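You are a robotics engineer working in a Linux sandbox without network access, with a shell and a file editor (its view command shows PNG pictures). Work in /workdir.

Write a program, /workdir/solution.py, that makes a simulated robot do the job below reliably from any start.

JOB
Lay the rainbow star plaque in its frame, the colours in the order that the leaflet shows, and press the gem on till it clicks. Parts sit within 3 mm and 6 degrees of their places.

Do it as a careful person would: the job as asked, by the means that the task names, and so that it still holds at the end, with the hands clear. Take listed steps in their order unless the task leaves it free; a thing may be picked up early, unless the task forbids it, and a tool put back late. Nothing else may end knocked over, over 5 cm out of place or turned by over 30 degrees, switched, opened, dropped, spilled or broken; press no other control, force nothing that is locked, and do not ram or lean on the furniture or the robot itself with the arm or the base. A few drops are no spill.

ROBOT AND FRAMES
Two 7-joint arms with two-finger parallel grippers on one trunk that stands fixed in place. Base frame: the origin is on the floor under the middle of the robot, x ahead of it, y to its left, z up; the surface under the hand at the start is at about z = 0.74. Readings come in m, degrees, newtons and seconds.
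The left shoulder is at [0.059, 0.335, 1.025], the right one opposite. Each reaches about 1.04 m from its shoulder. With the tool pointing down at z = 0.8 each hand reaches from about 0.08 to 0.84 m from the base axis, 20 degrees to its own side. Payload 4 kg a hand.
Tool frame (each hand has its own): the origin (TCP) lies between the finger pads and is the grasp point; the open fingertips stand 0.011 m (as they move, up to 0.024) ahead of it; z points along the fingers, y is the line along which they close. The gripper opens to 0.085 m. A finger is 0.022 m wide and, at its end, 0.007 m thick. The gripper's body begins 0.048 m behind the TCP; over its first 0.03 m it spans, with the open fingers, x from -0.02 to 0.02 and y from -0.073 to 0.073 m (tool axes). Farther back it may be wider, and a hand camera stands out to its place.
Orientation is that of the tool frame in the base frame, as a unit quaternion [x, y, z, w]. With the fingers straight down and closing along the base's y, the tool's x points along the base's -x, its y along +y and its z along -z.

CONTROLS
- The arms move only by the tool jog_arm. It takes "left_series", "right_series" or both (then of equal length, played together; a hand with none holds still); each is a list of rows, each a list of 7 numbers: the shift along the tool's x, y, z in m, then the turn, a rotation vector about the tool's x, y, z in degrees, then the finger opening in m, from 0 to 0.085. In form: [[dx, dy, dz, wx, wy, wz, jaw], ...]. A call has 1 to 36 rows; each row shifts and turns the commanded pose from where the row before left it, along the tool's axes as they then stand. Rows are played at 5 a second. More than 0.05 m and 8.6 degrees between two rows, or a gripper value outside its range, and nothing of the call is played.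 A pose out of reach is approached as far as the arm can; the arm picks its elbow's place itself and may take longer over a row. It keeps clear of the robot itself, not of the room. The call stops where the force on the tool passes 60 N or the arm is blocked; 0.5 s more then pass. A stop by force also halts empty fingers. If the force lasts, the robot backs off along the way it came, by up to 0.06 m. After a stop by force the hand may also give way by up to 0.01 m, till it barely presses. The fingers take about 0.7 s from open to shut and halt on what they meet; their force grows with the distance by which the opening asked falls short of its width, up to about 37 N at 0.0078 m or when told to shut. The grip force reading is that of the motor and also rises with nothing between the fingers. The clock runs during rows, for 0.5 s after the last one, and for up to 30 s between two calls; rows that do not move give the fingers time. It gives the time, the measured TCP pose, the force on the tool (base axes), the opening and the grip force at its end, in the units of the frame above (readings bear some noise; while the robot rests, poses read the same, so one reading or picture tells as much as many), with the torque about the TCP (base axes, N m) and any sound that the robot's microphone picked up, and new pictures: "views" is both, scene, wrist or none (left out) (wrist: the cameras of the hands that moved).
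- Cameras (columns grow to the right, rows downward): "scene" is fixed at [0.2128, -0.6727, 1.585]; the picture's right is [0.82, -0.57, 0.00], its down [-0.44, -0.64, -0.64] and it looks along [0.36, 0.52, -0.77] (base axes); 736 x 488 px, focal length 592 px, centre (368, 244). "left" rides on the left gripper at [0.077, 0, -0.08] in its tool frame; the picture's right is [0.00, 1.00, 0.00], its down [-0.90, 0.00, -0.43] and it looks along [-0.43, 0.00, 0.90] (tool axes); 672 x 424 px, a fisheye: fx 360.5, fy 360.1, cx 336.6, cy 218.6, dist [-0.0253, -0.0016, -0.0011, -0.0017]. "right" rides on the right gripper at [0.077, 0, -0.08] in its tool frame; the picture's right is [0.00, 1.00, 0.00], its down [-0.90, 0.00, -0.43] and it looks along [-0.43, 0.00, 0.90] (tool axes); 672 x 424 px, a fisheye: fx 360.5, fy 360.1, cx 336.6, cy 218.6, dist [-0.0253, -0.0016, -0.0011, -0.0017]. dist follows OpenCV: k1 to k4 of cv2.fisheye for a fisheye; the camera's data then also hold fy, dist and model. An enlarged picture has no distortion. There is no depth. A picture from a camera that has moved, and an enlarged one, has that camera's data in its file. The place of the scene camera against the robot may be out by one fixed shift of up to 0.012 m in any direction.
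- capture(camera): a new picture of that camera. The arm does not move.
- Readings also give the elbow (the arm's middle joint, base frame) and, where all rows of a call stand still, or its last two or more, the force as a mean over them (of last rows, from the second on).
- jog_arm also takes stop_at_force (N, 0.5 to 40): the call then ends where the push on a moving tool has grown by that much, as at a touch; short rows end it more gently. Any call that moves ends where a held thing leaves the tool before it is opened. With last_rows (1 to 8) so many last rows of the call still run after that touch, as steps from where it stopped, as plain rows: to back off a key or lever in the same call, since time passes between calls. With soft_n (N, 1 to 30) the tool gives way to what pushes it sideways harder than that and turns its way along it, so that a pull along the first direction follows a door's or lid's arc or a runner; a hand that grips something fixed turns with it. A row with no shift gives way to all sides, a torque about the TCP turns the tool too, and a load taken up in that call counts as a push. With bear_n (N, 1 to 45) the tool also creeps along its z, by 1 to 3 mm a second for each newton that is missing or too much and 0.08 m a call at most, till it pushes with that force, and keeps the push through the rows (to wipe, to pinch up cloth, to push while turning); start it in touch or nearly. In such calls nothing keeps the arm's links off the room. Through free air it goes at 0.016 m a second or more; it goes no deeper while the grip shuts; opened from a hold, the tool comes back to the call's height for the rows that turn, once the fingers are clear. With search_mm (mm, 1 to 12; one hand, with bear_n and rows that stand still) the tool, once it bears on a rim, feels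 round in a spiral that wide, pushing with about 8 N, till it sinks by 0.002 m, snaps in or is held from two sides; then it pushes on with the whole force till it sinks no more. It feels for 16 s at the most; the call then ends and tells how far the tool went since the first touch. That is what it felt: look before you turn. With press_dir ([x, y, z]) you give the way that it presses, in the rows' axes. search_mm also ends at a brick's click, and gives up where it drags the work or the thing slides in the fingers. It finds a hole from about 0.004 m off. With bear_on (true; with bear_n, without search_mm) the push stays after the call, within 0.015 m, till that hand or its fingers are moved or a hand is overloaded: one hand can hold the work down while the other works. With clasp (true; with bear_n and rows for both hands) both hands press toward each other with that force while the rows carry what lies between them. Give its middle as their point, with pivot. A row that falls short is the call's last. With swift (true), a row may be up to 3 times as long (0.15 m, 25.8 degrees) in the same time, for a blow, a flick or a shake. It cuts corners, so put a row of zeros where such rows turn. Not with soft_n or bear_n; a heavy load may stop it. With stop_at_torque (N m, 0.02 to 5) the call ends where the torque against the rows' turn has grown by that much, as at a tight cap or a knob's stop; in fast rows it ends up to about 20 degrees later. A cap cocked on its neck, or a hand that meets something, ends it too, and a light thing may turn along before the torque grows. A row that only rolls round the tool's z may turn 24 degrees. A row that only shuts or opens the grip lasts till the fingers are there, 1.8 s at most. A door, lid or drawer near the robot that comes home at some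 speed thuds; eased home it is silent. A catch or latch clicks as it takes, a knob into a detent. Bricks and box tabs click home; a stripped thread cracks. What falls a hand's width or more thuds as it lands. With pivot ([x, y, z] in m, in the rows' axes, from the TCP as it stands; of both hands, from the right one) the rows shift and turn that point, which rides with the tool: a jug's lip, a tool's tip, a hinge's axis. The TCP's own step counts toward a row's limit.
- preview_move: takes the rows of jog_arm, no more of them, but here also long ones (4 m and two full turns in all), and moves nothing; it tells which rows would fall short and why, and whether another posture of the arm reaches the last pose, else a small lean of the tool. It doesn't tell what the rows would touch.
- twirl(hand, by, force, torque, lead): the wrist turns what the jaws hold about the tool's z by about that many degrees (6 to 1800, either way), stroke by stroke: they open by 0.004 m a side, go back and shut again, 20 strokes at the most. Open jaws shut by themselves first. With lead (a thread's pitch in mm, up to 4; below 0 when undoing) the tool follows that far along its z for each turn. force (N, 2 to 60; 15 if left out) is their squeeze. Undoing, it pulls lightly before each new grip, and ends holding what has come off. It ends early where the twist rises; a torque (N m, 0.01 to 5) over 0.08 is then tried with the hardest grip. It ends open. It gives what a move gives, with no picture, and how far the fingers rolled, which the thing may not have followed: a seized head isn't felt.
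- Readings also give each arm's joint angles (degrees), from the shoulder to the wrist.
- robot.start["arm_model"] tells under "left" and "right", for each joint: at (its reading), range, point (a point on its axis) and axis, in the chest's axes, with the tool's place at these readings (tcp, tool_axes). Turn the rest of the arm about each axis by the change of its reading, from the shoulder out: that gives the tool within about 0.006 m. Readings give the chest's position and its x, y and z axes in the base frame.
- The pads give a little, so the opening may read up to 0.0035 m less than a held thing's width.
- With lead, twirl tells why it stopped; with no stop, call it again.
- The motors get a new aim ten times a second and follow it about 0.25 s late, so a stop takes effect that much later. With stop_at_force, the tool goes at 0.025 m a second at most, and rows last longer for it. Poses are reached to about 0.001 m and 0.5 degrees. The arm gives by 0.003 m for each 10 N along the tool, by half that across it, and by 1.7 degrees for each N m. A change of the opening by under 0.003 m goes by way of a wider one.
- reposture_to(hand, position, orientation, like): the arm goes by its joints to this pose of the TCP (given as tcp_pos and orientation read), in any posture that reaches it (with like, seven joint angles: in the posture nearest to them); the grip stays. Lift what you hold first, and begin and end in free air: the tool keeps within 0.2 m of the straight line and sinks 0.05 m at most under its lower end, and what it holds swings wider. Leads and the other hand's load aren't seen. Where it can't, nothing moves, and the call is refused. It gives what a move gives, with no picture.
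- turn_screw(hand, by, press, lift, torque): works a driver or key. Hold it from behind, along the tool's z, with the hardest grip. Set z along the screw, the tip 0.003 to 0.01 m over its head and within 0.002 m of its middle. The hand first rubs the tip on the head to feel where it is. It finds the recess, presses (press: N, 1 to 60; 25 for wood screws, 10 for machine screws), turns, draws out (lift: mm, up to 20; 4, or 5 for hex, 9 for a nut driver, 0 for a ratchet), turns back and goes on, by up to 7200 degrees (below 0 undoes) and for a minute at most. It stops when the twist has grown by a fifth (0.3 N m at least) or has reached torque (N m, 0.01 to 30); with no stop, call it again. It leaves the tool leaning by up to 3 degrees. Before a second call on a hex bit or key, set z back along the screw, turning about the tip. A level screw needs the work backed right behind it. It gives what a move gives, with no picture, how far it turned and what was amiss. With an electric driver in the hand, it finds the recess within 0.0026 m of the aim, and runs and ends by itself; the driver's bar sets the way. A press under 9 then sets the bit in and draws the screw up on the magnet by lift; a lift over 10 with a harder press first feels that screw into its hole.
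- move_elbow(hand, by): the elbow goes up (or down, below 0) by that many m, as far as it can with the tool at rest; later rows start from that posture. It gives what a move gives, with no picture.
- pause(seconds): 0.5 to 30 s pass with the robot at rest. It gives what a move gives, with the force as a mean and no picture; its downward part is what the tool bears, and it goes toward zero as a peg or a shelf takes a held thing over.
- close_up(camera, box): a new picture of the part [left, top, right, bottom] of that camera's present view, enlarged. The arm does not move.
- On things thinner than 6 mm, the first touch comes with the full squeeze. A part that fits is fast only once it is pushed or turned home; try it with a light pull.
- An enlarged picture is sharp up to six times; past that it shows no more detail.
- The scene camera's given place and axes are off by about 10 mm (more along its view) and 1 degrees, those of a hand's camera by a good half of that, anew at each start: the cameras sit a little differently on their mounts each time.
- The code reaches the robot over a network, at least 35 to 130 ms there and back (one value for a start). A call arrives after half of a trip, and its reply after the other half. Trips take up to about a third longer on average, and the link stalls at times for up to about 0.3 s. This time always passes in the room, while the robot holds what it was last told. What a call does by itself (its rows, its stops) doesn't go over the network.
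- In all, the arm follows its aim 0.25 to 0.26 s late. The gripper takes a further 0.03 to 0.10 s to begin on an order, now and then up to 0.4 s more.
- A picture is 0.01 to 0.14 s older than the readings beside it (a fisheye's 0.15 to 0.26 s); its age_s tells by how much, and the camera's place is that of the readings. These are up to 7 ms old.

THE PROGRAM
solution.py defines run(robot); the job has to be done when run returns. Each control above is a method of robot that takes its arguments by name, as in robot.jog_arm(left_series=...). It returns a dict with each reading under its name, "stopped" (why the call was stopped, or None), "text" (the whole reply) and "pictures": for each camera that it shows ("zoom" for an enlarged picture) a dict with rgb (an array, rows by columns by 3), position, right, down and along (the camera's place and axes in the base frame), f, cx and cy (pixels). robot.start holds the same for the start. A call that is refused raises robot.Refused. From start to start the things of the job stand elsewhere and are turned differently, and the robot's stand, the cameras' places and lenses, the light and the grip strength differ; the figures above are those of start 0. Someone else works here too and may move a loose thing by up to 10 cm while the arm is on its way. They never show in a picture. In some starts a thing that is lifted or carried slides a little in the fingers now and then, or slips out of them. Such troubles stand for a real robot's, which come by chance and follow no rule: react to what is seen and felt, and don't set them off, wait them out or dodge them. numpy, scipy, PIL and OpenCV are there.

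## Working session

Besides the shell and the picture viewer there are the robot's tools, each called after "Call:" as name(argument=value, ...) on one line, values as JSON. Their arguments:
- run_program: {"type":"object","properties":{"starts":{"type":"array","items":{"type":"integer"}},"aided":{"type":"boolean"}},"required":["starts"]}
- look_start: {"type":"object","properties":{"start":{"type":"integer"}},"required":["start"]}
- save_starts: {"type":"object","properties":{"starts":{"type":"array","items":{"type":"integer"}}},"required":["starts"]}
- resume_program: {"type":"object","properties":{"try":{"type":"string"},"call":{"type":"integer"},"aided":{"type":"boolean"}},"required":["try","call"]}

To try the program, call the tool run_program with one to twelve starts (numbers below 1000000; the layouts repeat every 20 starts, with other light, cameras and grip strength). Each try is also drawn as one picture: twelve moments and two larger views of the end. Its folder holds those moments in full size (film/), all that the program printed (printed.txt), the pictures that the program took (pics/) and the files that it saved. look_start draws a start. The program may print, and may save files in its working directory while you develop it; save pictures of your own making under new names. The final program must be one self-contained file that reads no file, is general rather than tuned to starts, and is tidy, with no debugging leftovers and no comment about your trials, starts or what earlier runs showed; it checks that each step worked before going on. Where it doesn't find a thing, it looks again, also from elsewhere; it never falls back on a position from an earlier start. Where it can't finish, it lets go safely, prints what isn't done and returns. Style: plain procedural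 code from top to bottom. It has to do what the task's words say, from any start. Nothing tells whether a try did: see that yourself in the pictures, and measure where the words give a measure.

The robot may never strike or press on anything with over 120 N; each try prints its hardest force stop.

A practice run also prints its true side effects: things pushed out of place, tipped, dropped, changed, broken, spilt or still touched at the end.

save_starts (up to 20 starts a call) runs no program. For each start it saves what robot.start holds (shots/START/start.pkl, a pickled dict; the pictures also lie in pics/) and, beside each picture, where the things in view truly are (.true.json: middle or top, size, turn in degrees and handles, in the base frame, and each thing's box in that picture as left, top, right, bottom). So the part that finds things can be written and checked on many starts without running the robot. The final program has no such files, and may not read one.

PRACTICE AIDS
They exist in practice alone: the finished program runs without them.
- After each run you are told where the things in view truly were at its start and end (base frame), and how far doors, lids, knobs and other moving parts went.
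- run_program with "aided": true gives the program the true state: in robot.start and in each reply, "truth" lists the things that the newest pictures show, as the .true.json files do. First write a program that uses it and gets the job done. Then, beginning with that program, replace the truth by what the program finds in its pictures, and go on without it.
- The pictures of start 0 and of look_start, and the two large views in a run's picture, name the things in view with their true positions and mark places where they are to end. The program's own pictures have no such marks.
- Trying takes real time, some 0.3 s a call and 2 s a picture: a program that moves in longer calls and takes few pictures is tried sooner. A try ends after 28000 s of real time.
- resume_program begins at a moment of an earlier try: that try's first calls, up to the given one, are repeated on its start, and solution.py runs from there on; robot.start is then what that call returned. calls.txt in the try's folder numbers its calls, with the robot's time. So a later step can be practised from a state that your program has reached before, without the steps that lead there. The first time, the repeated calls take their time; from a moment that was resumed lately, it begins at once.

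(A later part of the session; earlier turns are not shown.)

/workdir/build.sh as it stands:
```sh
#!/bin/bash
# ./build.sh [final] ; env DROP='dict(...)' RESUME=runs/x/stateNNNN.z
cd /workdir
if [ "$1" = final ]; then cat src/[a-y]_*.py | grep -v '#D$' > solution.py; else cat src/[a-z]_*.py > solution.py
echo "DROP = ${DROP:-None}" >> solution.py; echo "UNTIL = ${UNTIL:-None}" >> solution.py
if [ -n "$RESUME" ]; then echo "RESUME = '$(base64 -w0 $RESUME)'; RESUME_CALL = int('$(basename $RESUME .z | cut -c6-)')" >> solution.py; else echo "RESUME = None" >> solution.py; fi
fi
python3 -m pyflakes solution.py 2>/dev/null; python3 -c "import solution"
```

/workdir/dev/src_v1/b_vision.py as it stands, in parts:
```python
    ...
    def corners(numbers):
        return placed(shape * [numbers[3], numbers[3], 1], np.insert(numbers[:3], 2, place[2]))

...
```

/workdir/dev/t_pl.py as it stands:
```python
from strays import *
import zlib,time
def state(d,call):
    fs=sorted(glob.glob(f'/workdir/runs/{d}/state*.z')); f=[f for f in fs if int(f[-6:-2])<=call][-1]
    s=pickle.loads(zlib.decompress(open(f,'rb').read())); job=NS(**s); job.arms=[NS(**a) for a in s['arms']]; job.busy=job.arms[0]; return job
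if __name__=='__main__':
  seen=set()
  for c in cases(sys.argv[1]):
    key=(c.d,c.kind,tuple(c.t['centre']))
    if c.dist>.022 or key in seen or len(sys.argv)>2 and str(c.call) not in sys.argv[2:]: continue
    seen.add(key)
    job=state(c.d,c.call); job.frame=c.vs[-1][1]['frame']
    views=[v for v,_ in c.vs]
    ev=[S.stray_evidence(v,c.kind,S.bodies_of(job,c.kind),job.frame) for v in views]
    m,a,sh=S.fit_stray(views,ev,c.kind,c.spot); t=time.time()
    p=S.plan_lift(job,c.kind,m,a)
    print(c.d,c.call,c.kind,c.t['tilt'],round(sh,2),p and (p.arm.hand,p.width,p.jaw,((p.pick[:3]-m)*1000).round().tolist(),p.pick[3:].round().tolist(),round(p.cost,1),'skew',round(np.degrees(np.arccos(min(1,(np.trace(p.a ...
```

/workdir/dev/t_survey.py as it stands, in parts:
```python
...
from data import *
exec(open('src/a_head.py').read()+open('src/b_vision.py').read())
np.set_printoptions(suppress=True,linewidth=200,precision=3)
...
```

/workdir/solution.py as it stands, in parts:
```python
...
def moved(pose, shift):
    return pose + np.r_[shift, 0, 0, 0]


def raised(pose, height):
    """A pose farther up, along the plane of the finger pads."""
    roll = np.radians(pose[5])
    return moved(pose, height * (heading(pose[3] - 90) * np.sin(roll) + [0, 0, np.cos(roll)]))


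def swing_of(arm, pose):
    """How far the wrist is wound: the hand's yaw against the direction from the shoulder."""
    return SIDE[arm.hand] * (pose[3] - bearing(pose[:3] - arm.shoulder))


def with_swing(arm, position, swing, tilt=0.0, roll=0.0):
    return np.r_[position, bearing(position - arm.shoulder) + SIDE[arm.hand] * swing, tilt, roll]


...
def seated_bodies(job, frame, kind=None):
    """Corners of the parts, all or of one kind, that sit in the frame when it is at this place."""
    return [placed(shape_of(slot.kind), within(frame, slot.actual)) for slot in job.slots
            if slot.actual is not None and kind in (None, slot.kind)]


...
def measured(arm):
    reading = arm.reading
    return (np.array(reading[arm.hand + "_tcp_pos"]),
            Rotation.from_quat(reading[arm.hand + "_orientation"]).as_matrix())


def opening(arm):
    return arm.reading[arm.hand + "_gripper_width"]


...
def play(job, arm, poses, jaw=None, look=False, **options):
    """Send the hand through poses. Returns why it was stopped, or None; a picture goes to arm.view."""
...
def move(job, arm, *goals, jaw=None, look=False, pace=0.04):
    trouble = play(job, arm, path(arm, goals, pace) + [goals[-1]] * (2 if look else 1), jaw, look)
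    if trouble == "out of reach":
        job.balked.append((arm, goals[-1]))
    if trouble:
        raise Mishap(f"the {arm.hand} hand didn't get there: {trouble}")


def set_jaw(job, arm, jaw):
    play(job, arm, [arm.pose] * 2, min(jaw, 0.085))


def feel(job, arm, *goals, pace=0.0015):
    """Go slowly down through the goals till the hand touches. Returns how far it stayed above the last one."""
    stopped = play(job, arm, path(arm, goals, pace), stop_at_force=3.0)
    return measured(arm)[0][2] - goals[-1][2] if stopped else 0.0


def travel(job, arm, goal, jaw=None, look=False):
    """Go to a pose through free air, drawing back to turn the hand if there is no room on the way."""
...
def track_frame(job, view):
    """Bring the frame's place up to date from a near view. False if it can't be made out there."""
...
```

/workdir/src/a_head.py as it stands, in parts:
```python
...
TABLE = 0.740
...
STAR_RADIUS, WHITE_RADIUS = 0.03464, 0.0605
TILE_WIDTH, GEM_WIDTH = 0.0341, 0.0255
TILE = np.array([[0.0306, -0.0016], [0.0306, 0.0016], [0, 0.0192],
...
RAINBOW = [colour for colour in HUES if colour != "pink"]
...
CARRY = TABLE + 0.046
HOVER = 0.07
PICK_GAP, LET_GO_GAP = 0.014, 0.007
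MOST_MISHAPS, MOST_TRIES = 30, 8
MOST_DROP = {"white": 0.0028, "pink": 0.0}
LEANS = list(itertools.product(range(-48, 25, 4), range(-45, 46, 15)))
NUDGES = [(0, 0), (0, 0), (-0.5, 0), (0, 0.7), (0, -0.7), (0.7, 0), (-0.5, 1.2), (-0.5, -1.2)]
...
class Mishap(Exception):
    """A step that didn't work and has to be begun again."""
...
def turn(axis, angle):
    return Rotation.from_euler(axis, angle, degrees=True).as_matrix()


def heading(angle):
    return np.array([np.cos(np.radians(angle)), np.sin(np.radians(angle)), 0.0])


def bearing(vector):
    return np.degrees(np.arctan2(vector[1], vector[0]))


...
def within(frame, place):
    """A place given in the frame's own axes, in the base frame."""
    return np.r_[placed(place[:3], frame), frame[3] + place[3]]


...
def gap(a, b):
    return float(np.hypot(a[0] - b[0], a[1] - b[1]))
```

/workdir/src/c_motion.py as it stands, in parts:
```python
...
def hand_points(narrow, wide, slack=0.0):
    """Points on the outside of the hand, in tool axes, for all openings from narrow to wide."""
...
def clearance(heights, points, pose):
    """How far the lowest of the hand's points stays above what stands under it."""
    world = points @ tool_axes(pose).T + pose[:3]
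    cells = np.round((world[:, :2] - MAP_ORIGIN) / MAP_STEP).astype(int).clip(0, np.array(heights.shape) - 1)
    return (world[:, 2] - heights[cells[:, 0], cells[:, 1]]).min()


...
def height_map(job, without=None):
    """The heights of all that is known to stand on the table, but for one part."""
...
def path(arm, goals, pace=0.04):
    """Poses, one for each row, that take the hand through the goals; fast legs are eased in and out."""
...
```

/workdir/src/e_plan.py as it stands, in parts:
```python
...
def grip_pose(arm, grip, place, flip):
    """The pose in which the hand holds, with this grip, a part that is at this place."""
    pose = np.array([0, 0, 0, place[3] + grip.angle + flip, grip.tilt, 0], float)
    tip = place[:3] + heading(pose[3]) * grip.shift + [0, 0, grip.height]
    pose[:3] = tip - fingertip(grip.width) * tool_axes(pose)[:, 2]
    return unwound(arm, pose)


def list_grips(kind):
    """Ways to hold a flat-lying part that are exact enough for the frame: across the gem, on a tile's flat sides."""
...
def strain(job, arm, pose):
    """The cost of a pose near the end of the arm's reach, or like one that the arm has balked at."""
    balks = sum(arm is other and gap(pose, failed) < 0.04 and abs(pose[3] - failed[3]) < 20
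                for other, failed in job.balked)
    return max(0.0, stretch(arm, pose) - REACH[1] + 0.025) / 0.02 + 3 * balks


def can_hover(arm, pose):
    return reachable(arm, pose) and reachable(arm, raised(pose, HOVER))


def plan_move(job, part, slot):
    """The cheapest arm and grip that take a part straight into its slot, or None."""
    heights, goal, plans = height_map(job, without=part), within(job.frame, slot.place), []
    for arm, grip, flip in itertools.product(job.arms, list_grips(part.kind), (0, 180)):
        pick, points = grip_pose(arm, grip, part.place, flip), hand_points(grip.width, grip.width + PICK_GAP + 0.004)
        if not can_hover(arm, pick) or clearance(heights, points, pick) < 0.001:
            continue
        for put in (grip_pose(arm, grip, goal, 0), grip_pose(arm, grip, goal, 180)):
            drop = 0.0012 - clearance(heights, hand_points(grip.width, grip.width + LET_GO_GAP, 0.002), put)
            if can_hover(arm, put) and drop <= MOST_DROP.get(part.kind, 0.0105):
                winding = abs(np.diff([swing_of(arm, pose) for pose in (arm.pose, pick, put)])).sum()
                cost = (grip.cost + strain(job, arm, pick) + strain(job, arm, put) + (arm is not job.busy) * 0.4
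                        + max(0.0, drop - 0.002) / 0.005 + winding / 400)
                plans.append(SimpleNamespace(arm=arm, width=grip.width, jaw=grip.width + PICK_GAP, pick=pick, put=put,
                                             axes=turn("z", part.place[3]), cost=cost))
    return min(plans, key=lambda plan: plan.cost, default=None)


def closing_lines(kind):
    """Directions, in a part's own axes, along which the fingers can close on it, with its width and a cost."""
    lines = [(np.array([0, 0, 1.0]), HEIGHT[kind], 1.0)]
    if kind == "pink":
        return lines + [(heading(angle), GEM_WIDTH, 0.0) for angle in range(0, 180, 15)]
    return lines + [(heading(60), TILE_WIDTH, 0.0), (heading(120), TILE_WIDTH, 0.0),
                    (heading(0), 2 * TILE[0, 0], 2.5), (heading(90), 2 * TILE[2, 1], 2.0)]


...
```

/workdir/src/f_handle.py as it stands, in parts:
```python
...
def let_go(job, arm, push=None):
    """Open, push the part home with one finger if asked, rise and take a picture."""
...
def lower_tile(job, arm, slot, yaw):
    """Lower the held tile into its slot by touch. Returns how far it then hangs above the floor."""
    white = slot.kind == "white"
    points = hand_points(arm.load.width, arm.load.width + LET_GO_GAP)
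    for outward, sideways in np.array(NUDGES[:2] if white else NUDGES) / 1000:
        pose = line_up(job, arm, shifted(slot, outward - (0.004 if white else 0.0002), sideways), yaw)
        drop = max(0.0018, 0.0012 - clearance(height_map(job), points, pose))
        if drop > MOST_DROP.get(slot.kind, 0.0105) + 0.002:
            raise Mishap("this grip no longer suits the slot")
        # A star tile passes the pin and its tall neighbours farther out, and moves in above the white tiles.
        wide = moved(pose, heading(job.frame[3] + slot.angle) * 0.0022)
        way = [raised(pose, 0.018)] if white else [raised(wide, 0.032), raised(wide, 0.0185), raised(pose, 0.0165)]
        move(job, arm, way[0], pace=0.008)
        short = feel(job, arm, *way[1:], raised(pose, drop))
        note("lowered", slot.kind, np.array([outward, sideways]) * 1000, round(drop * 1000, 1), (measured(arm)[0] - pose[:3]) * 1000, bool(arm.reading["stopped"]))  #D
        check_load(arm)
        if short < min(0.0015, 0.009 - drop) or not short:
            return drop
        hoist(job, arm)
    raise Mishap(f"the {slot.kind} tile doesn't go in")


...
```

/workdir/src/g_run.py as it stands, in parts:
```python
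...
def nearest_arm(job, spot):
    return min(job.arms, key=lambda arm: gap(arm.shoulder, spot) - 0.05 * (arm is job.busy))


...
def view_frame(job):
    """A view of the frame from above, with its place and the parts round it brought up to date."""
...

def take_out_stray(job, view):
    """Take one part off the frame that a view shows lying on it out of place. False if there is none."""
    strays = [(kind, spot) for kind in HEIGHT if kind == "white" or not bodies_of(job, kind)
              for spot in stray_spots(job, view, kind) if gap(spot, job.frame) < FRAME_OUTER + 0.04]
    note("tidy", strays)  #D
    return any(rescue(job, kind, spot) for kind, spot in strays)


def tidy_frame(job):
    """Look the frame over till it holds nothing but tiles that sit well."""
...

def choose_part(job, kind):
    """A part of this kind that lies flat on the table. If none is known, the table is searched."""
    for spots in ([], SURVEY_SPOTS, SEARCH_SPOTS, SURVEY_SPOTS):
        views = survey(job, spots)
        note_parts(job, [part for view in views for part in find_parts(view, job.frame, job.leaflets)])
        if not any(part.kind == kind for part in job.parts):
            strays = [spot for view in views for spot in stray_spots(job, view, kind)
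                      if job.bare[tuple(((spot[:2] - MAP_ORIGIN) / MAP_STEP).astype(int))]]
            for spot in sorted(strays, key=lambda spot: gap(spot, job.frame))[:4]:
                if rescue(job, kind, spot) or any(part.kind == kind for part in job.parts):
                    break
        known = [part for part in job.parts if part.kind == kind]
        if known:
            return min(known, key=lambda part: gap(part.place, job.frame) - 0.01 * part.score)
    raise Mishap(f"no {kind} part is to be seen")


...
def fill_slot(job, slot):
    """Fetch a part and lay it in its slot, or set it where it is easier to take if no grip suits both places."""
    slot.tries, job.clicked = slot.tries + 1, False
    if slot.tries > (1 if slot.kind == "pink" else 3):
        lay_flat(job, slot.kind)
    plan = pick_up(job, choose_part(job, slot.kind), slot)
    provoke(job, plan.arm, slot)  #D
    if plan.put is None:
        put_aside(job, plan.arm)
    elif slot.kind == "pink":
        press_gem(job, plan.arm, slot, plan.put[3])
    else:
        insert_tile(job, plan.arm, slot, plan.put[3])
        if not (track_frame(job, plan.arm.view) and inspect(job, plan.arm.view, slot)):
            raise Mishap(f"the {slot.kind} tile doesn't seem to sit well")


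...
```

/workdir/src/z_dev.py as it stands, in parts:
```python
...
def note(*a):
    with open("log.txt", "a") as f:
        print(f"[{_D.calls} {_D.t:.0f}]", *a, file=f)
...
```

```bash
cd /workdir && ls runs/023_start109 | head -30; grep -n "leaflets\|plan\|calibrate" runs/023_start109/log.txt | cut -c1-520; grep -n "plan" runs/011_start9/log.txt | sed -n 3p; cat dev/strays.py | head -12
cat > dev/t_slots.py <<'EOF'
import sys; sys.path.insert(0,'/workdir/dev'); sys.path.insert(0,'/workdir')
from t_pl import *
import collections
job=state(sys.argv[1],9999)
print(job.frame)
for slot in job.slots:
    heights=S.height_map(job); goal=S.within(job.frame,slot.place); why=collections.Counter(); best=[]
    for arm in job.arms:
        for grip in S.list_grips(slot.kind):
            for flip in (0,180):
                put=S.grip_pose(arm,grip,goal,flip)
                drop=0.0012-S.clearance(heights,S.hand_points(grip.width,grip.width+S.LET_GO_GAP,0.002),put)
                ok=(S.can_hover(arm,put),drop<=S.MOST_DROP.get(slot.kind,.0105)); why[ok]+=1
                if all(ok): best.append((arm.hand[0],grip.angle,grip.tilt,flip))
    print(slot.kind,slot.angle,dict(why),sorted(set(best))[:8])
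EOF
python3 dev/t_slots.py 023_start109
```

```text
calls.txt
film
film.png
heights.png
log.txt
pics
printed.txt
solution.py
state0021.z
v001.pkl
v002.pkl
v003.pkl
v004.pkl
v005.pkl
v006.pkl
v007.pkl
v008.pkl
v009.pkl
v010.pkl
v011.pkl
v012.pkl
v013.pkl
v014.pkl
v015.pkl
v016.pkl
v017.pkl
24:[13 53] calibrate right [715.031  49.597  22.579  -2.358   3.771  -0.907  -7.607  -1.621  -4.905] [0.99  0.898 0.872 1.    0.764]
39:[21 90] calibrate left [715.053  49.714  22.839  -2.008   6.03    3.546  -4.863  -0.708   2.524] [1.    0.907 0.944 0.931 1.   ]
41:[21 90] leaflets [[0.842, -0.588, 0.842, -0.388], [0.866, -0.222, 0.883, 0.198], [0.894, 0.42, 0.895, 0.698], [0.898, 0.422, 0.9, 0.698], [0.839, -0.7, 0.841, -0.386], [0.865, -0.212, 0.885, 0.21], [0.896, 0.42, 0.897, 0.614]]
55:[21 90] plan white [ 0.719  0.24   0.74  67.561] left 0.0341 [  0.719   0.238   0.769 277.561  -8.      0.   ] [  0.75    0.098   0.779 172.839  -8.      0.   ] 0.87
59:[22 117] plan white [ 0.718  0.241  0.74  67.343] left 0.0341 [  0.718   0.239   0.769 277.343  -8.      0.   ] [  0.75    0.098   0.779 172.839  -8.      0.   ] 0.78
113:[30 143] plan white [  0.487   0.146   0.74  172.431] left {'angle': 30, 'width': 0.0341, 'tilt': 16, 'height': np.float64(0.00722134060932466), 'shift': np.float64(0.0010320109139869906), 'cost': 1.7896007178390019} [  0.492   0.148   0.77  202.431  16.   ] [  0.773   0.05    0.78  293.239  16.   ] 2.98
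from h import *
import re,glob
S.note=lambda *a:None
def cases(pattern='01[35]_*', kinds=None):
    out=[]
    for d in sorted(glob.glob('/workdir/runs/'+pattern)):
        views=[]
        for l in open(d+'/log.txt'):
            m=re.search(r'VIEW(\d+)',l)
            if m: views.append((int(m.group(1)),int(l[1:].split()[0])))
            m=re.match(r'\[(\d+) \d+\] stray (\w+) \[([^\]]*)\]',l)
            if m and (kinds is None or m.group(2) in kinds):
[ 0.715  0.05   0.74  22.839]
white 30 {(True, np.False_): 56, (np.False_, np.False_): 168, (True, np.True_): 86, (np.False_, np.True_): 418} [('l', -30, -16, 0), ('l', -30, -12, 0), ('l', -30, -8, 0), ('l', -30, 8, 180), ('l', -30, 12, 180), ('l', -30, 16, 180), ('l', 30, -16, 0), ('l', 30, -12, 0)]
white -30 {(True, np.False_): 46, (np.False_, np.False_): 178, (np.False_, np.True_): 504} []
white -90 {(np.False_, np.False_): 140, (np.False_, np.True_): 420, (True, np.False_): 84, (True, np.True_): 84} [('l', -30, -16, 180), ('l', -30, -12, 180), ('l', -30, 12, 0), ('l', -30, 16, 0), ('r', -30, -16, 180), ('r', -30, -12, 180), ('r', -30, 12, 0), ('r', -30, 16, 0)]
white -150 {(np.False_, np.False_): 112, (True, np.False_): 112, (np.False_, np.True_): 248, (True, np.True_): 256} [('l', -30, -16, 180), ('l', -30, -12, 180), ('l', -30, -8, 180), ('l', -30, -4, 180), ('l', -30, 0, 0), ('l', -30, 0, 180), ('l', -30, 4, 0), ('l', -30, 8, 0)]
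white -210 {(np.False_, np.False_): 98, (True, np.False_): 126, (np.False_, np.True_): 218, (True, np.True_): 286} [('l', -30, -16, 0), ('l', -30, -16, 180), ('l', -30, -12, 0), ('l', -30, -12, 180), ('l', -30, -8, 0), ('l', -30, -8, 180), ('l', -30, -4, 0), ('l', -30, -4, 180)]
white -270 {(True, np.False_): 98, (np.False_, np.False_): 126, (True, np.True_): 226, (np.False_, np.True_): 278} [('l', -30, -16, 0), ('l', -30, -12, 0), ('l', -30, -8, 0), ('l', -30, -4, 0), ('l', -30, -4, 180), ('l', -30, 0, 0), ('l', -30, 0, 180), ('l', -30, 4, 0)]
red 0 {(np.False_, np.True_): 614, (True, np.True_): 114} [('l', -30, -24, 180), ('l', -30, -20, 180), ('l', -30, -16, 180), ('l', -30, -12, 180), ('l', -30, -8, 180), ('l', -30, 8, 0), ('l', -30, 12, 0), ('l', -30, 16, 0)]
orange -60 {(np.False_, np.True_): 574, (True, np.True_): 154} [('l', -30, -24, 180), ('l', -30, -20, 180), ('l', -30, -16, 180), ('l', -30, -12, 180), ('l', -30, 12, 0), ('l', -30, 16, 0), ('l', -30, 20, 0), ('l', -30, 24, 0)]
yellow -120 {(np.False_, np.True_): 590, (True, np.True_): 138} [('l', 30, -24, 180), ('l', 30, -20, 180), ('l', 30, -16, 180), ('l', 30, -12, 180), ('l', 30, -8, 180), ('l', 30, 8, 0), ('l', 30, 12, 0), ('l', 30, 16, 0)]
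green -180 {(True, np.True_): 368, (np.False_, np.True_): 360} [('l', -30, -24, 0), ('l', -30, -20, 0), ('l', -30, -16, 0), ('l', -30, -12, 0), ('l', -30, -8, 0), ('l', -30, -4, 0), ('l', -30, 0, 0), ('l', -30, 0, 180)]
blue -240 {(True, np.True_): 274, (np.False_, np.True_): 454} [('l', -30, -24, 0), ('l', -30, -20, 0), ('l', -30, -16, 0), ('l', -30, -12, 0), ('l', -30, -8, 0), ('l', -30, -4, 0), ('l', -30, -4, 180), ('l', -30, 0, 0)]
purple -300 {(True, np.True_): 193, (np.False_, np.True_): 535} [('l', -30, -24, 180), ('l', -30, -20, 180), ('l', -30, -16, 180), ('l', -30, -12, 180), ('l', -30, -8, 180), ('l', -30, -4, 180), ('l', -30, 4, 0), ('l', -30, 8, 0)]
pink 0 {(np.False_, np.True_): 228, (True, np.True_): 84} [('l', 0, -24, 180), ('l', 0, -20, 180), ('l', 0, -16, 180), ('l', 0, -12, 180), ('l', 0, -8, 180), ('l', 0, -4, 180), ('l', 0, 4, 0), ('l', 0, 8, 0)]
```

View /workdir/runs/023_start109/heights.png

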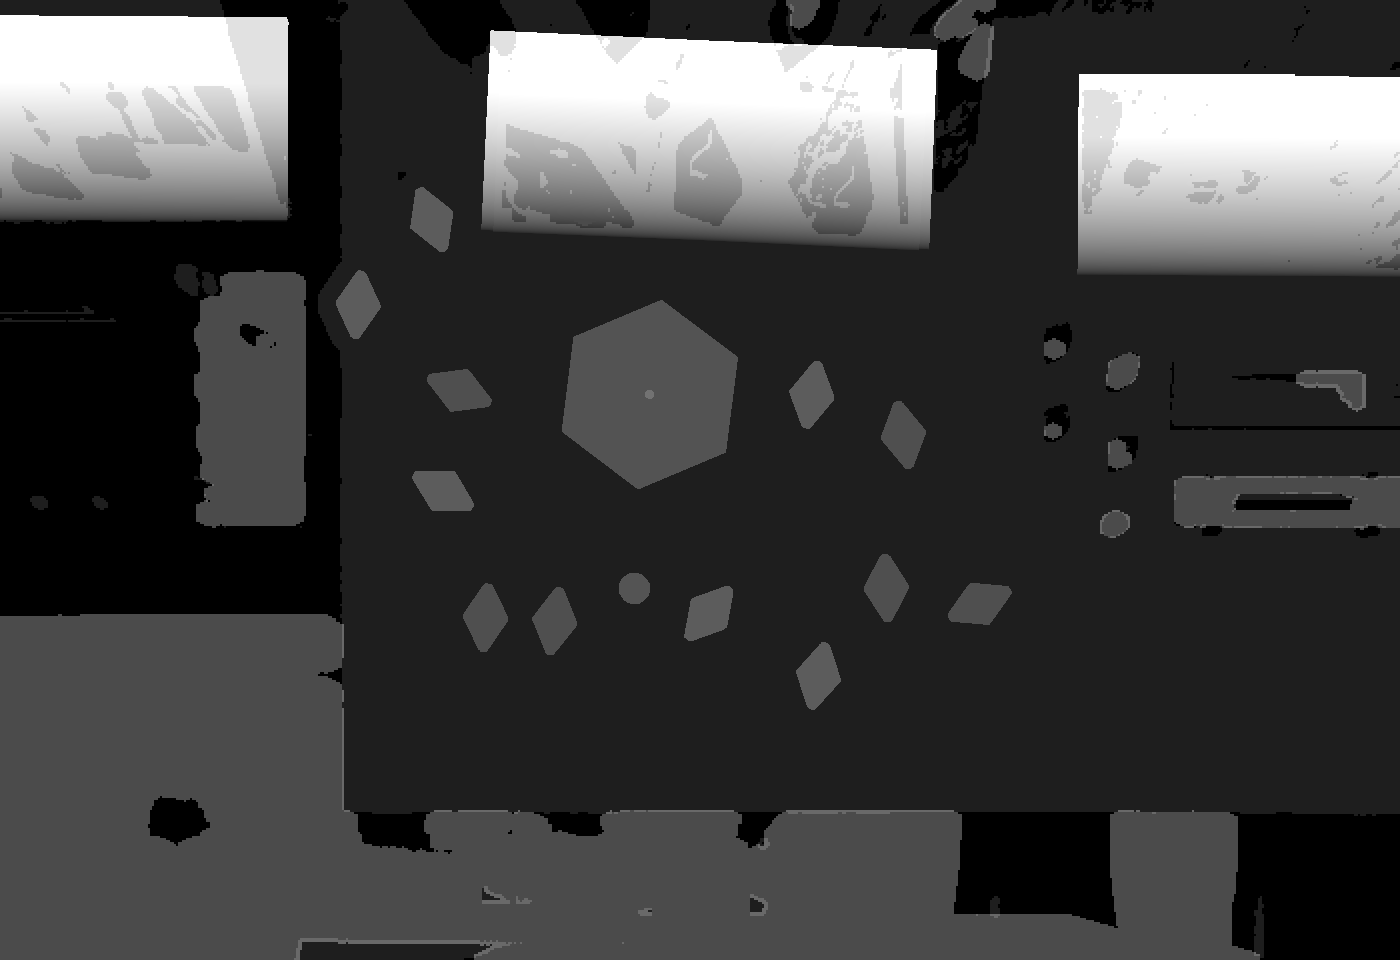

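```bash
cd /workdir && python3 - <<'EOF'
p='src/a_head.py'; s=open(p).read()
s=s.replace('MOST_DROP = {"white": 0.0028, "pink": 0.0}\n','MOST_DROP = {"white": 0.003, "pink": 0.0, **dict.fromkeys(RAINBOW, 0.0105)}\n')
s=s.replace('TILE_WIDTH, GEM_WIDTH = 0.0341, 0.0255','TILE_WIDTH, GEM_WIDTH, PIN_WIDTH = 0.0341, 0.0255, 0.006')
s=s.replace('HOVER = 0.07\n','HOVER = 0.07\nFRAME_STEP = 0.022\n')
open(p,'w').write(s)

p='src/e_plan.py'; s=open(p).read()
a=s.index('def plan_move('); b=s.index('def closing_lines(')
s=s[:a]+'''def list_puts(job, slot):
    """Each arm, grip and pose that can set a part into a slot, with the height from which it has to be let go."""
    heights, goal = height_map(job), within(job.frame, slot.place)
    for arm, grip, flip in itertools.product(job.arms, list_grips(slot.kind), (0, 180)):
        put = grip_pose(arm, grip, goal, flip)
        if can_hover(arm, put):
            drop = 0.0012 - clearance(heights, hand_points(grip.width, grip.width + LET_GO_GAP, 0.002), put)
            if drop <= MOST_DROP[slot.kind]:
                yield arm, grip, put, drop


def plan_move(job, part, slot):
    """The cheapest arm and grip that take a part straight into its slot, or None."""
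    heights, plans = height_map(job, without=part), []
    for (arm, grip, put, drop), flip in itertools.product(list_puts(job, slot), (0, 180)):
        pick, points = grip_pose(arm, grip, part.place, flip), hand_points(grip.width, grip.width + PICK_GAP + 0.004)
        if can_hover(arm, pick) and clearance(heights, points, pick) >= 0.001:
            winding = abs(np.diff([swing_of(arm, pose) for pose in (arm.pose, pick, put)])).sum()
            cost = (grip.cost + strain(job, arm, pick) + strain(job, arm, put) + (arm is not job.busy) * 0.4
                    + max(0.0, drop - 0.002) / 0.005 + winding / 400)
            plans.append(SimpleNamespace(arm=arm, width=grip.width, jaw=grip.width + PICK_GAP, pick=pick, put=put,
                                         axes=turn("z", part.place[3]), cost=cost))
    return min(plans, key=lambda plan: plan.cost, default=None)


'''+s[b:]
open(p,'w').write(s)

p='src/f_handle.py'; s=open(p).read()
assert 'MOST_DROP.get(slot.kind, 0.0105)' in s
s=s.replace('MOST_DROP.get(slot.kind, 0.0105)','MOST_DROP[slot.kind]')
open(p,'w').write(s)

p='src/g_run.py'; s=open(p).read()
a=s.index('def take_out_stray(')
s=s[:a]+'''def pin_pose(job, arm):
    """The pose, leaning back toward the shoulder, in which the fingers hold the frame's pin above the tiles."""
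    level = max([TABLE + 0.018] + [corners[..., 2].max() for corners in seated_bodies(job, job.frame)])
    grip = SimpleNamespace(angle=0, tilt=20, shift=0.005, height=0.0055, width=PIN_WIDTH)
    return grip_pose(arm, grip, with_swing(arm, np.r_[job.frame[:2], level], 15), 0)


def slide_frame(job, shift):
    """Take the frame by its pin and slide it over the table."""
    arm = nearest_arm(job, job.frame)
    pose = pin_pose(job, arm)
    travel(job, arm, raised(pose, HOVER), jaw=0.06, look=True)
    if not track_frame(job, arm.view) or gap(pin_pose(job, arm), pose) > 0.01:
        raise Mishap("the frame isn't where it was")
    pose = pin_pose(job, arm)
    move(job, arm, raised(pose, 0.022), jaw=PIN_WIDTH + PICK_GAP)
    if feel(job, arm, pose) < 0.003:
        set_jaw(job, arm, 0.0)
    note("pin", opening(arm), (measured(arm)[0] - pose[:3]) * 1000)  #D
    if not 0.002 < opening(arm) < PIN_WIDTH + 0.003:
        raise Mishap("the fingers didn't close on the pin")
    start = measured(arm)[0]
    play(job, arm, path(arm, [moved(arm.pose, shift)], 0.003), stop_at_force=10.0)
    job.frame = job.frame + np.r_[(measured(arm)[0] - start)[:2], 0, 0]
    let_go(job, arm)


def draw_frame_near(job):
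    """Slide the frame a little toward the robot, along the line that keeps it clearest of the parts."""
    shifts = [heading(bearing(-job.frame) + aside) * FRAME_STEP for aside in (0, -20, 20, -40, 40)]
    slide_frame(job, max(shifts, key=lambda shift: min([0.14] + [gap(part.place, job.frame[:3] + shift)
                                                                 for part in job.parts])))
    tidy_frame(job)


'''+s[a:]
# keep the definitions in the order of their use
a=s.index('def pin_pose('); b=s.index('def take_out_stray('); blk=s[a:b]; s=s[:a]+s[b:]
a=s.index('def choose_part('); s=s[:a]+blk+s[a:]
old='''    slot.tries, job.clicked = slot.tries + 1, False
'''
new='''    slot.tries, job.clicked = slot.tries + 1, False
    shove(job, slot)  #D
    if not any(list_puts(job, slot)):
        draw_frame_near(job)
        return
'''
assert old in s; s=s.replace(old,new)
open(p,'w').write(s)

p='src/z_dev.py'; s=open(p).read()
s+='''def shove(job, slot):
    if SHOVE and slot is job.slots[SHOVE["at"]] and slot.tries == 1:
        for _ in range(SHOVE["n"]):
            slide_frame(job, np.r_[SHOVE["by"], 0]); view_frame(job); note("shoved", job.frame)
'''
open(p,'w').write(s)
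s=open('build.sh').read().replace('echo "UNTIL','echo "SHOVE = ${SHOVE:-None}" >> solution.py; echo "UNTIL'); open('build.sh','w').write(s)
EOF
./build.sh; python3 dev/t_slots.py 023_start109 2>&1 | sed 's/np.//g' | cut -c1-200 | head -4; sed -i 's/S.MOST_DROP.get(slot.kind,.0105)/S.MOST_DROP[slot.kind]/' dev/t_slots.py; SHOVE='dict(at=1,n=2,by=[0.029,-0.005])' UNTIL=6 ./build.sh
```

```text
[ 0.715  0.05   0.74  22.839]
white 30 {(True, False_): 28, (False_, False_): 84, (True, True_): 114, (False_, True_): 502} [('l', -30, -20, 0), ('l', -30, -16, 0), ('l', -30, -12, 0), ('l', -30, -8, 0), ('l', -30, 8, 180), ('l', 
white -30 {(True, False_): 28, (False_, False_): 84, (True, True_): 18, (False_, True_): 598} [('l', 30, -20, 0), ('l', 30, 20, 180), ('r', -30, -20, 180), ('r', -30, 20, 0)]
white -90 {(False_, False_): 70, (False_, True_): 490, (True, False_): 42, (True, True_): 126} [('l', -30, -20, 180), ('l', -30, -16, 180), ('l', -30, -12, 180), ('l', -30, 12, 0), ('l', -30, 16, 0), 
```

Call:
run_program(starts=[109,108], aided=true)

```text
start 109: the program ran to its end; ended at 808 s after 261 calls; force stops 0; side effects: none; picture: runs/024_start109/film.png
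truly, at the start (base frame, m): plaque frame middle [0.715, 0.05, 0.759], turned -67.0 degrees; low diamond tile middle [0.488, 0.145, 0.746], turned 172.0 degrees; tall diamond tile middle [0.618, 0.257, 0.75], turned -119.0 degrees; low diamond tile middle [0.718, 0.24, 0.746], turned -113.0 degrees; tall diamond tile middle [0.494, -0.008, 0.75], turned -40.0 degrees; low diamond tile middle [0.491, 0.214, 0.746], turned -4.0 degrees; tall diamond tile middle [0.887, 0.27, 0.75], turned 22.0 degrees; low diamond tile middle [0.521, -0.186, 0.746], turned -177.0 degrees; tall diamond tile middle [0.432, -0.118, 0.75], turned 169.0 degrees; low diamond tile middle [0.673, -0.204, 0.746], turned 10.0 degrees; tall diamond tile middle [0.804, 0.341, 0.75], turned -5.0 degrees; low diamond tile middle [0.505, -0.279, 0.746], turned 114.0 degrees; tall diamond tile middle [0.714, -0.111, 0.75], turned -10.0 degrees; centre gem middle [0.52, 0.065, 0.748], turned 20.0 degrees; thumb nut middle [0.584, -0.415, 0.745], turned -90.0 degrees; letter k block middle [0.684, -0.355, 0.753], turned -90.0 degrees
truly, at the end (base frame, m): plaque frame middle [0.711, 0.04, 0.759], turned -64.0 degrees; low diamond tile middle [0.43, 0.082, 0.746], turned -105.0 degrees; tall diamond tile middle [0.618, 0.257, 0.75], turned -119.0 degrees; low diamond tile middle [0.745, 0.09, 0.756], turned 146.0 degrees; tall diamond tile middle [0.494, -0.008, 0.75], turned -40.0 degrees; low diamond tile middle [0.491, 0.214, 0.746], turned -4.0 degrees; tall diamond tile middle [0.887, 0.27, 0.75], turned 22.0 degrees; low diamond tile middle [0.521, -0.186, 0.746], turned -177.0 degrees; tall diamond tile middle [0.432, -0.118, 0.75], turned 169.0 degrees; low diamond tile middle [0.41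, -0.021, 0.746], turned 112.0 degrees; tall diamond tile middle [0.804, 0.341, 0.75], turned -5.0 degrees; low diamond tile middle [0.505, -0.279, 0.746], turned 114.0 degrees; tall diamond tile middle [0.714, -0.111, 0.75], turned -10.0 degrees; centre gem middle [0.52, 0.065, 0.748], turned 20.0 degrees; thumb nut middle [0.584, -0.415, 0.745], turned -90.0 degrees; letter a block middle [0.654, -0.42, 0.753], turned -93.0 degrees
A step has to be begun again: this grip no longer suits the slot
A step has to be begun again: this grip no longer suits the slot
A step has to be begun again: this grip no longer suits the slot
A step has to be begun again: this grip no longer suits the slot
A step has to be begun again: this grip no longer suits the slot
Not done: still missing from the frame are white tile, white tile, white tile, white tile, white tile, red tile, orange tile, yellow tile, green tile, blue tile, purple tile, gem.

start 108: the program crashed; ended at 448 s after 146 calls; force stops 0; side effects: none; picture: runs/024_start108/film.png
truly, at the start (base frame, m): plaque frame middle [0.694, 0.097, 0.759], turned -98.0 degrees; low diamond tile middle [0.444, 0.166, 0.746], turned -14.0 degrees; tall diamond tile middle [0.485, 0.264, 0.75], turned -86.0 degrees; low diamond tile middle [0.443, 0.062, 0.746], turned 99.0 degrees; tall diamond tile middle [0.565, -0.226, 0.75], turned -37.0 degrees; low diamond tile middle [0.59, 0.365, 0.746], turned -91.0 degrees; tall diamond tile middle [0.609, 0.26, 0.75], turned -145.0 degrees; low diamond tile middle [0.702, -0.098, 0.746], turned 97.0 degrees; tall diamond tile middle [0.858, -0.253, 0.75], turned 179.0 degrees; low diamond tile middle [0.389, -0.008, 0.746], turned 178.0 degrees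; tall diamond tile middle [0.744, 0.334, 0.75], turned -115.0 degrees; low diamond tile middle [0.772, -0.176, 0.746], turned -68.0 degrees; tall diamond tile middle [0.555, -0.047, 0.75], turned -99.0 degrees; centre gem middle [0.515, 0.136, 0.748], turned -93.0 degrees; letter k block middle [0.634, -0.305, 0.753], turned -90.0 degrees; faceted bead middle [0.559, 0.474, 0.76], turned -90.0 degrees
truly, at the end (base frame, m): plaque frame middle [0.728, 0.087, 0.759], turned -93.0 degrees; low diamond tile middle [0.675, 0.059, 0.756], turned -63.0 degrees; tall diamond tile middle [0.485, 0.264, 0.75], turned -86.0 degrees; low diamond tile middle [0.726, 0.026, 0.756], turned 177.0 degrees; tall diamond tile middle [0.565, -0.226, 0.75], turned -37.0 degrees; low diamond tile middle [0.678, 0.119, 0.756], turned -123.0 degrees; tall diamond tile middle [0.609, 0.26, 0.75], turned -145.0 degrees; low diamond tile middle [0.782, 0.114, 0.756], turned 117.0 degrees; tall diamond tile middle [0.858, -0.253, 0.75], turned 179.0 degrees; low diamond tile middle [0.731, 0.147, 0.756], turned 177.0 degrees; tall diamond tile middle [0.744, 0.334, 0.75], turned -115.0 degrees; low diamond tile middle [0.779, 0.054, 0.756], turned -123.0 degrees; tall diamond tile middle [0.555, -0.047, 0.75], turned -99.0 degrees; centre gem middle [0.515, 0.136, 0.748], turned -93.0 degrees; leaflet middle [0.931, 0.096, 0.873], turned -92.0 degrees; round bead middle [0.709, 0.474, 0.76], turned -90.0 degrees
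A step has to be begun again: this grip no longer suits the slot
Traceback (most recent call last):
  File "solution.py", line 1589, in run
    keep(job)  #D
    ~~~~^^^^^
  File "solution.py", line 1642, in keep
    if UNTIL and sum(s.actual is not None for s in job.slots) >= UNTIL: raise Exception("until")
                                                                        ^^^^^^^^^^^^^^^^^^^^^^^^
Exception: until
```

```bash
cd /workdir && grep -n "pin\|shoved\|MISHAP\|plan\|load\| frame\|lowered\|inspect" runs/024_start109/log.txt | sed 's/  */ /g' | cut -c1-170 | sed -n 6,62p; echo; grep -A3 -B3 "\] pin" runs/024_start109/log.txt | sed 's/  */ /g' | cut -c1-200 | head -16
```

```text
71:[29 136] lowered white [0. 0.] 2.5 [0.771 1.608 1.326] False
77:[34 146] frame [0.171 2.007 0.325] 0.87
78:[34 146] inspect white 30 [ 0.411 -0.244] 0.1 1.0
82:[36 156] frame [ 0.336 0.406 -0.007] 0.71
86:[39 165] pin 0.0063 [-0.055 0.712 -0.136]
93:[44 174] frame [0.617 0.977 0.838] 0.89
94:[44 174] shoved [ 0.746 0.047 0.74 23.739]
97:[45 179] frame [-0.096 0.088 -0.032] 0.71
101:[48 188] pin 0.0061 [-0.572 0.578 -0.836]
108:[53 199] frame [0.217 0.577 0.093] 0.86
109:[53 199] shoved [ 0.775 0.042 0.74 23.8 ]
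112:[54 204] frame [-0.491 0.295 0.025] 0.7
116:[57 213] pin 0.0057 [-1.493 0.034 0.564]
123:[62 222] frame [ 0.795 -0.531 0.178] 0.91
125:[62 222] inspect white 30 [-0.613 0.23 ] 0.49 1.0
128:[63 228] frame [-0.61 0.306 0.024] 0.71
132:[66 236] pin 0.0062 [-0.783 0.925 0.364]
139:[71 245] frame [0.722 0.834 0.803] 0.99
141:[71 245] inspect white 30 [-0.356 0.042] 0.35 1.0
144:[72 250] frame [-0.352 0.186 -0.067] 0.72
148:[75 259] pin 0.006 [-1.158 -0.632 -0.036]
155:[80 268] frame [ 1.148 -0.864 0.745] 1.0
157:[80 268] inspect white 30 [-0.348 0.124] 0.35 1.0
186:[98 322] plan white [ 0.672 -0.202 0.74 9.457] right 0.0341 [ 0.666 -0.2 0.77 -200.543 -20. 0. ] [ 0.768 0.03 0.78 -124.491 -20. 0. ] 4.4
190:[99 330] plan white [ 0.673 -0.204 0.74 10.072] right 0.0341 [ 0.667 -0.202 0.77 -199.928 -20. 0. ] [ 0.768 0.03 0.78 -124.491 -20. 0. ] 3.52
198:[104 343] load [ 2.53 -0.565 -2.342 0.029 -5.62 0.383] 0.9
199:[104 343] frame [0.299 0.073 0.089] 0.58
200:[104 343] MISHAP this grip no longer suits the slot
215:[115 374] frame [-0.565 -0.011 -0.099] 1.0
217:[115 374] inspect white 30 [-0.436 0.159] 0.24 1.0
246:[133 427] plan white [ 0.43 0.081 0.74 164.904] left 0.0341 [ 0.434 0.082 0.77 14.904 -20. 0. ] [ 0.77 0.039 0.78 115.498 -20. 0. ] 3.16
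250:[134 434] plan white [ 0.429 0.08 0.74 164.809] left 0.0341 [ 0.434 0.081 0.77 14.809 -20. 0. ] [ 0.77 0.039 0.78 115.498 -20. 0. ] 2.68
258:[139 447] load [ 2.268 0.219 -1.24 -0.022 -7.046 0.006] 0.75
259:[139 447] frame [ 0.309 0.045 -0.006] 0.67
262:[140 451] load [ 0.329 0.063 -0.555 0. -0.205 -0.082] 0.83
263:[140 451] frame [ 0.433 -0.183 -0.033] 0.54
264:[140 451] MISHAP this grip no longer suits the slot
279:[151 480] frame [-0.665 0.237 0.016] 1.0
281:[151 480] inspect white 30 [-0.392 0.156] 0.34 1.0
310:[169 532] plan white [ 0.429 0.081 0.74 75.055] left 0.0341 [ 0.428 0.085 0.77 105.055 -20. 0. ] [ 0.77 0.039 0.78 115.475 -20. 0. ] 3.17
314:[170 541] plan white [ 0.429 0.08 0.74 74.527] left 0.0341 [ 0.428 0.084 0.77 104.527 -20. 0. ] [ 0.77 0.039 0.78 115.475 -20. 0. ] 2.47
322:[175 553] load [ 2.781 0.247 -1.285 0.006 -7.404 -0.393] 0.78
323:[175 553] frame [ 0.623 -0.18 0.065] 0.6
326:[176 557] load [ 0.251 0.09 -0.606 -0.042 -1.959 0.189] 0.91
327:[176 557] frame [ 0.326 -0.057 0.017] 0.58
328:[176 557] MISHAP this grip no longer suits the slot
343:[187 586] frame [-0.884 -0.025 -0.065] 1.0
345:[187 586] inspect white 30 [-0.4 0.135] 0.33 1.0
374:[205 639] plan white [ 0.431 0.081 0.74 75.124] left 0.0341 [ 0.429 0.085 0.77 105.124 -20. 0. ] [ 0.77 0.039 0.78 115.492 -20. 0. ] 3.17
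378:[206 648] plan white [ 0.43 0.08 0.74 75.016] left 0.0341 [ 0.429 0.084 0.77 105.016 -20. 0. ] [ 0.77 0.039 0.78 115.492 -20. 0. ] 2.47
386:[211 660] load [ 2.738 0.264 -1.268 -0.015 -7.018 -0.339] 0.79
387:[211 660] frame [ 0.588 0.249 -0.061] 0.65
390:[212 664] load [ 0.686 0.161 -0.914 -0.056 -0.094 0.331] 0.82
391:[212 664] frame [ 0.041 -0.177 0.014] 0.58
392:[212 664] MISHAP this grip no longer suits the slot
407:[223 692] frame [-0.656 0.029 0.025] 1.0
409:[223 692] inspect white 30 [-0.393 0.141] 0.3 1.0

[37 160] mv l [ 0.712 0.053 0.813 -8.374 20. 0. ] [-0.6 0.5 -0.2] [-0.1 0.1 -0. ] w 0.0205 F [0.5, -0.1, 0.2] j7 128.9 ez 1.2253 
[38 164] mv l [ 0.712 0.053 0.791 -8.374 20. 0. ] [0. 0.7 0.2] [-0.2 0. -0.2] w 0.0205 F [-0.2, 0.0, -0.3] j7 127.6 ez 1.2164 {'stop_at_force': 3.0} 
[39 165] mv l [ 0.712 0.053 0.791 -8.374 20. 0. ] [-0.1 0.7 -0.1] [-0.2 0. -0.2] w 0.0063 F [-1.0, -0.5, 0.5] j7 127.6 ez 1.2164 
[39 165] pin 0.0063 [-0.055 0.712 -0.136]
[40 168] mv l [ 0.741 0.048 0.791 -8.374 20. 0. ] [ 0.6 -0.5 -0.1] [-0.2 0. -0.2] w 0.0063 F [-0.1, 0.3, 2.0] j7 133.2 ez 1.1916 {'stop_at_force': 10.0} 
[41 169] mv l [ 0.741 0.048 0.791 -8.374 20. 0. ] [ 0.1 -0.4 -1. ] [-0.2 0. -0.2] w 0.0128 F [-0.6, 0.2, 0.1] j7 133.0 ez 1.1951 
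[42 170] mv l [ 0.741 0.048 0.816 -8.374 20. 0. ] [-0.1 0.4 -0.6] [-0.2 0. -0.2] w 0.0128 F [-0.9, -0.9, 0.5] j7 134.5 ez 1.2067 
--
[46 183] mv l [ 0.743 0.047 0.813 -7.813 20. 0. ] [ 0.2 0.6 -0.6] [-0.2 0.2 0.2] w 0.0203 F [-0.3, -1.5, 0.1] j7 133.7 ez 1.2023 
[47 187] mv l [ 0.743 0.047 0.791 -7.813 20. 0. ] [-0.5 0.6 -0.5] [-0.2 0.2 0.2] w 0.0203 F [-0.7, 0.5, 0.2] j7 132.5 ez 1.1946 {'stop_at_force': 3.0} 
[48 188] mv l [ 0.743 0.047 0.791 -7.813 20. 0. ] [-0.6 0.6 -0.8] [ 0. -0.3 0.3] w 0.0061 F [-0.5, 0.5, -0.1] j7 131.8 ez 1.1953 
[48 188] pin 0.0061 [-0.572 0.578 -0.836]
[49 192] mv l [ 0.772 0.042 0.791 -7.813 20. 0. ] [-0.4 0.2 0.6] [ 0. -0.2 0.3] w 0.0061 F [-0.9, -0.2, -0.3] j7 138.1 ez 1.171 {'stop_at_force': 10.0} 
[50 194] mv l [ 0.772 0.042 0.791 -7.813 20. 0. ] [ 0.2 -0. 0.3] [ 0. -0.1 0.2] w 0.0127 F [0.3, -0.2, -0.7] j7 138.3 ez 1.1682 
[51 195] mv l [ 0.772 0.042 0.816 -7.813 20. 0. ] [-0.2 -0.1 1.1] [ 0. -0.2 0.3] w 0.0127 F [-0.4, 0.2, -0.4] j7 139.5 ez 1.1817 
--
```

```bash
cd /workdir && grep -n "pin\|shoved\|MISHAP\|plan\|load\|lowered\|inspect" runs/024_start108/log.txt | sed 's/  */ /g' | cut -c1-170 | sed -n 6,36p
```

```text
78:[34 147] inspect white 30 [ 0.267 -0.091] 0.06 1.0
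85:[38 163] pin 0.006 [-0.478 -0.247 -0.136]
93:[43 173] shoved [ 0.725 0.093 0.74 -7.891]
100:[47 186] pin 0.0063 [-0.68 0.215 0.564]
108:[52 196] shoved [ 0.752 0.088 0.74 -2.928]
115:[56 208] pin 0.006 [-0.363 -0.479 -0.336]
124:[61 218] inspect white 30 [-0.354 -0.131] 0.23 1.0
125:[61 218] plan white [ 0.774 -0.176 0.74 112.217] right 0.0341 [ 0.773 -0.18 0.77 -97.783 -20. 0. ] [ 0.778 0.05 0.78 -152.224 -20. 0. ] 4.36
132:[64 230] plan white [ 0.772 -0.176 0.74 111.738] right 0.0341 [ 0.771 -0.18 0.77 -98.262 -20. 0. ] [ 0.778 0.05 0.78 -152.224 -20. 0. ] 3.6
140:[69 244] load [ 3.18 -0.336 -2.238 0.025 -9.165 0.496] 0.85
144:[70 248] load [-0.331 0.111 0.454 0.004 -0.096 -0.03 ] 0.84
146:[70 248] MISHAP this grip no longer suits the slot
163:[81 279] inspect white 30 [-0.546 -0.109] 0.43 1.0
164:[81 279] plan white [ 0.528 0.038 0.74 78.885] left 0.0341 [ 0.524 0.033 0.77 48.885 20. 0. ] [ 0.776 0.049 0.78 27.772 20. 0. ] 3.64
168:[82 285] plan white [ 0.528 0.037 0.74 78.834] left 0.0341 [ 0.524 0.033 0.77 48.834 20. 0. ] [ 0.776 0.049 0.78 27.772 20. 0. ] 3.48
176:[87 300] load [ 0.185 0.015 0.516 -0.079 -0.971 -1.296] 0.91
180:[89 306] lowered white [0. 0.] 1.8 [0.427 0.126 1.469] False
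187:[94 316] inspect white -30 [-0.428 -0.409] -0.21 1.0
188:[94 316] plan white [ 0.444 0.061 0.74 99.485] left 0.0341 [ 0.444 0.063 0.769 69.485 -8. 0. ] [ 0.728 0.023 0.779 147.543 -8. 0. ] 1.13
192:[95 321] plan white [ 0.444 0.062 0.74 99.43 ] left 0.0341 [ 0.444 0.064 0.769 69.43 -8. 0. ] [ 0.728 0.023 0.779 147.543 -8. 0. ] 0.99
200:[100 335] load [ 0.914 0.082 -0.843 -0.007 0.284 -0.841] 0.95
204:[102 342] lowered white [0. 0.] 2.1 [-0.25 -0.406 1.649] False
211:[107 352] inspect white -90 [0.328 0.252] 0.0 1.0
212:[107 352] plan white [ 0.444 0.167 0.74 166.092] left 0.0341 [ 0.444 0.167 0.768 136.092 0. 0. ] [ 0.678 0.054 0.778 87.176 0. 0. ] 0.15
216:[108 355] plan white [ 0.445 0.166 0.74 166.269] left 0.0341 [ 0.445 0.166 0.768 136.269 0. 0. ] [ 0.678 0.054 0.778 87.176 0. 0. ] 0.12
224:[113 368] load [ 0.518 0.087 -0.216 0.016 -2.186 -1.097] 1.0
228:[115 373] lowered white [0. 0.] 1.8 [-0.717 1.651 2.569] False
235:[120 382] inspect white -150 [0.179 0.088] -0.13 1.0
236:[120 382] plan white [ 0.589 0.367 0.74 88.964] left 0.0341 [ 0.589 0.367 0.768 118.964 0. 0. ] [ 0.679 0.115 0.778 86.763 0. 0. ] 0.04
240:[121 386] plan white [ 0.59 0.365 0.74 89.017] left 0.0341 [ 0.59 0.365 0.768 119.017 0. 0. ] [ 0.679 0.115 0.778 86.763 0. 0. ] 0.02
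248:[126 399] load [ 0.395 0.209 0.494 -0.103 -2.711 -0.027] 0.88
```

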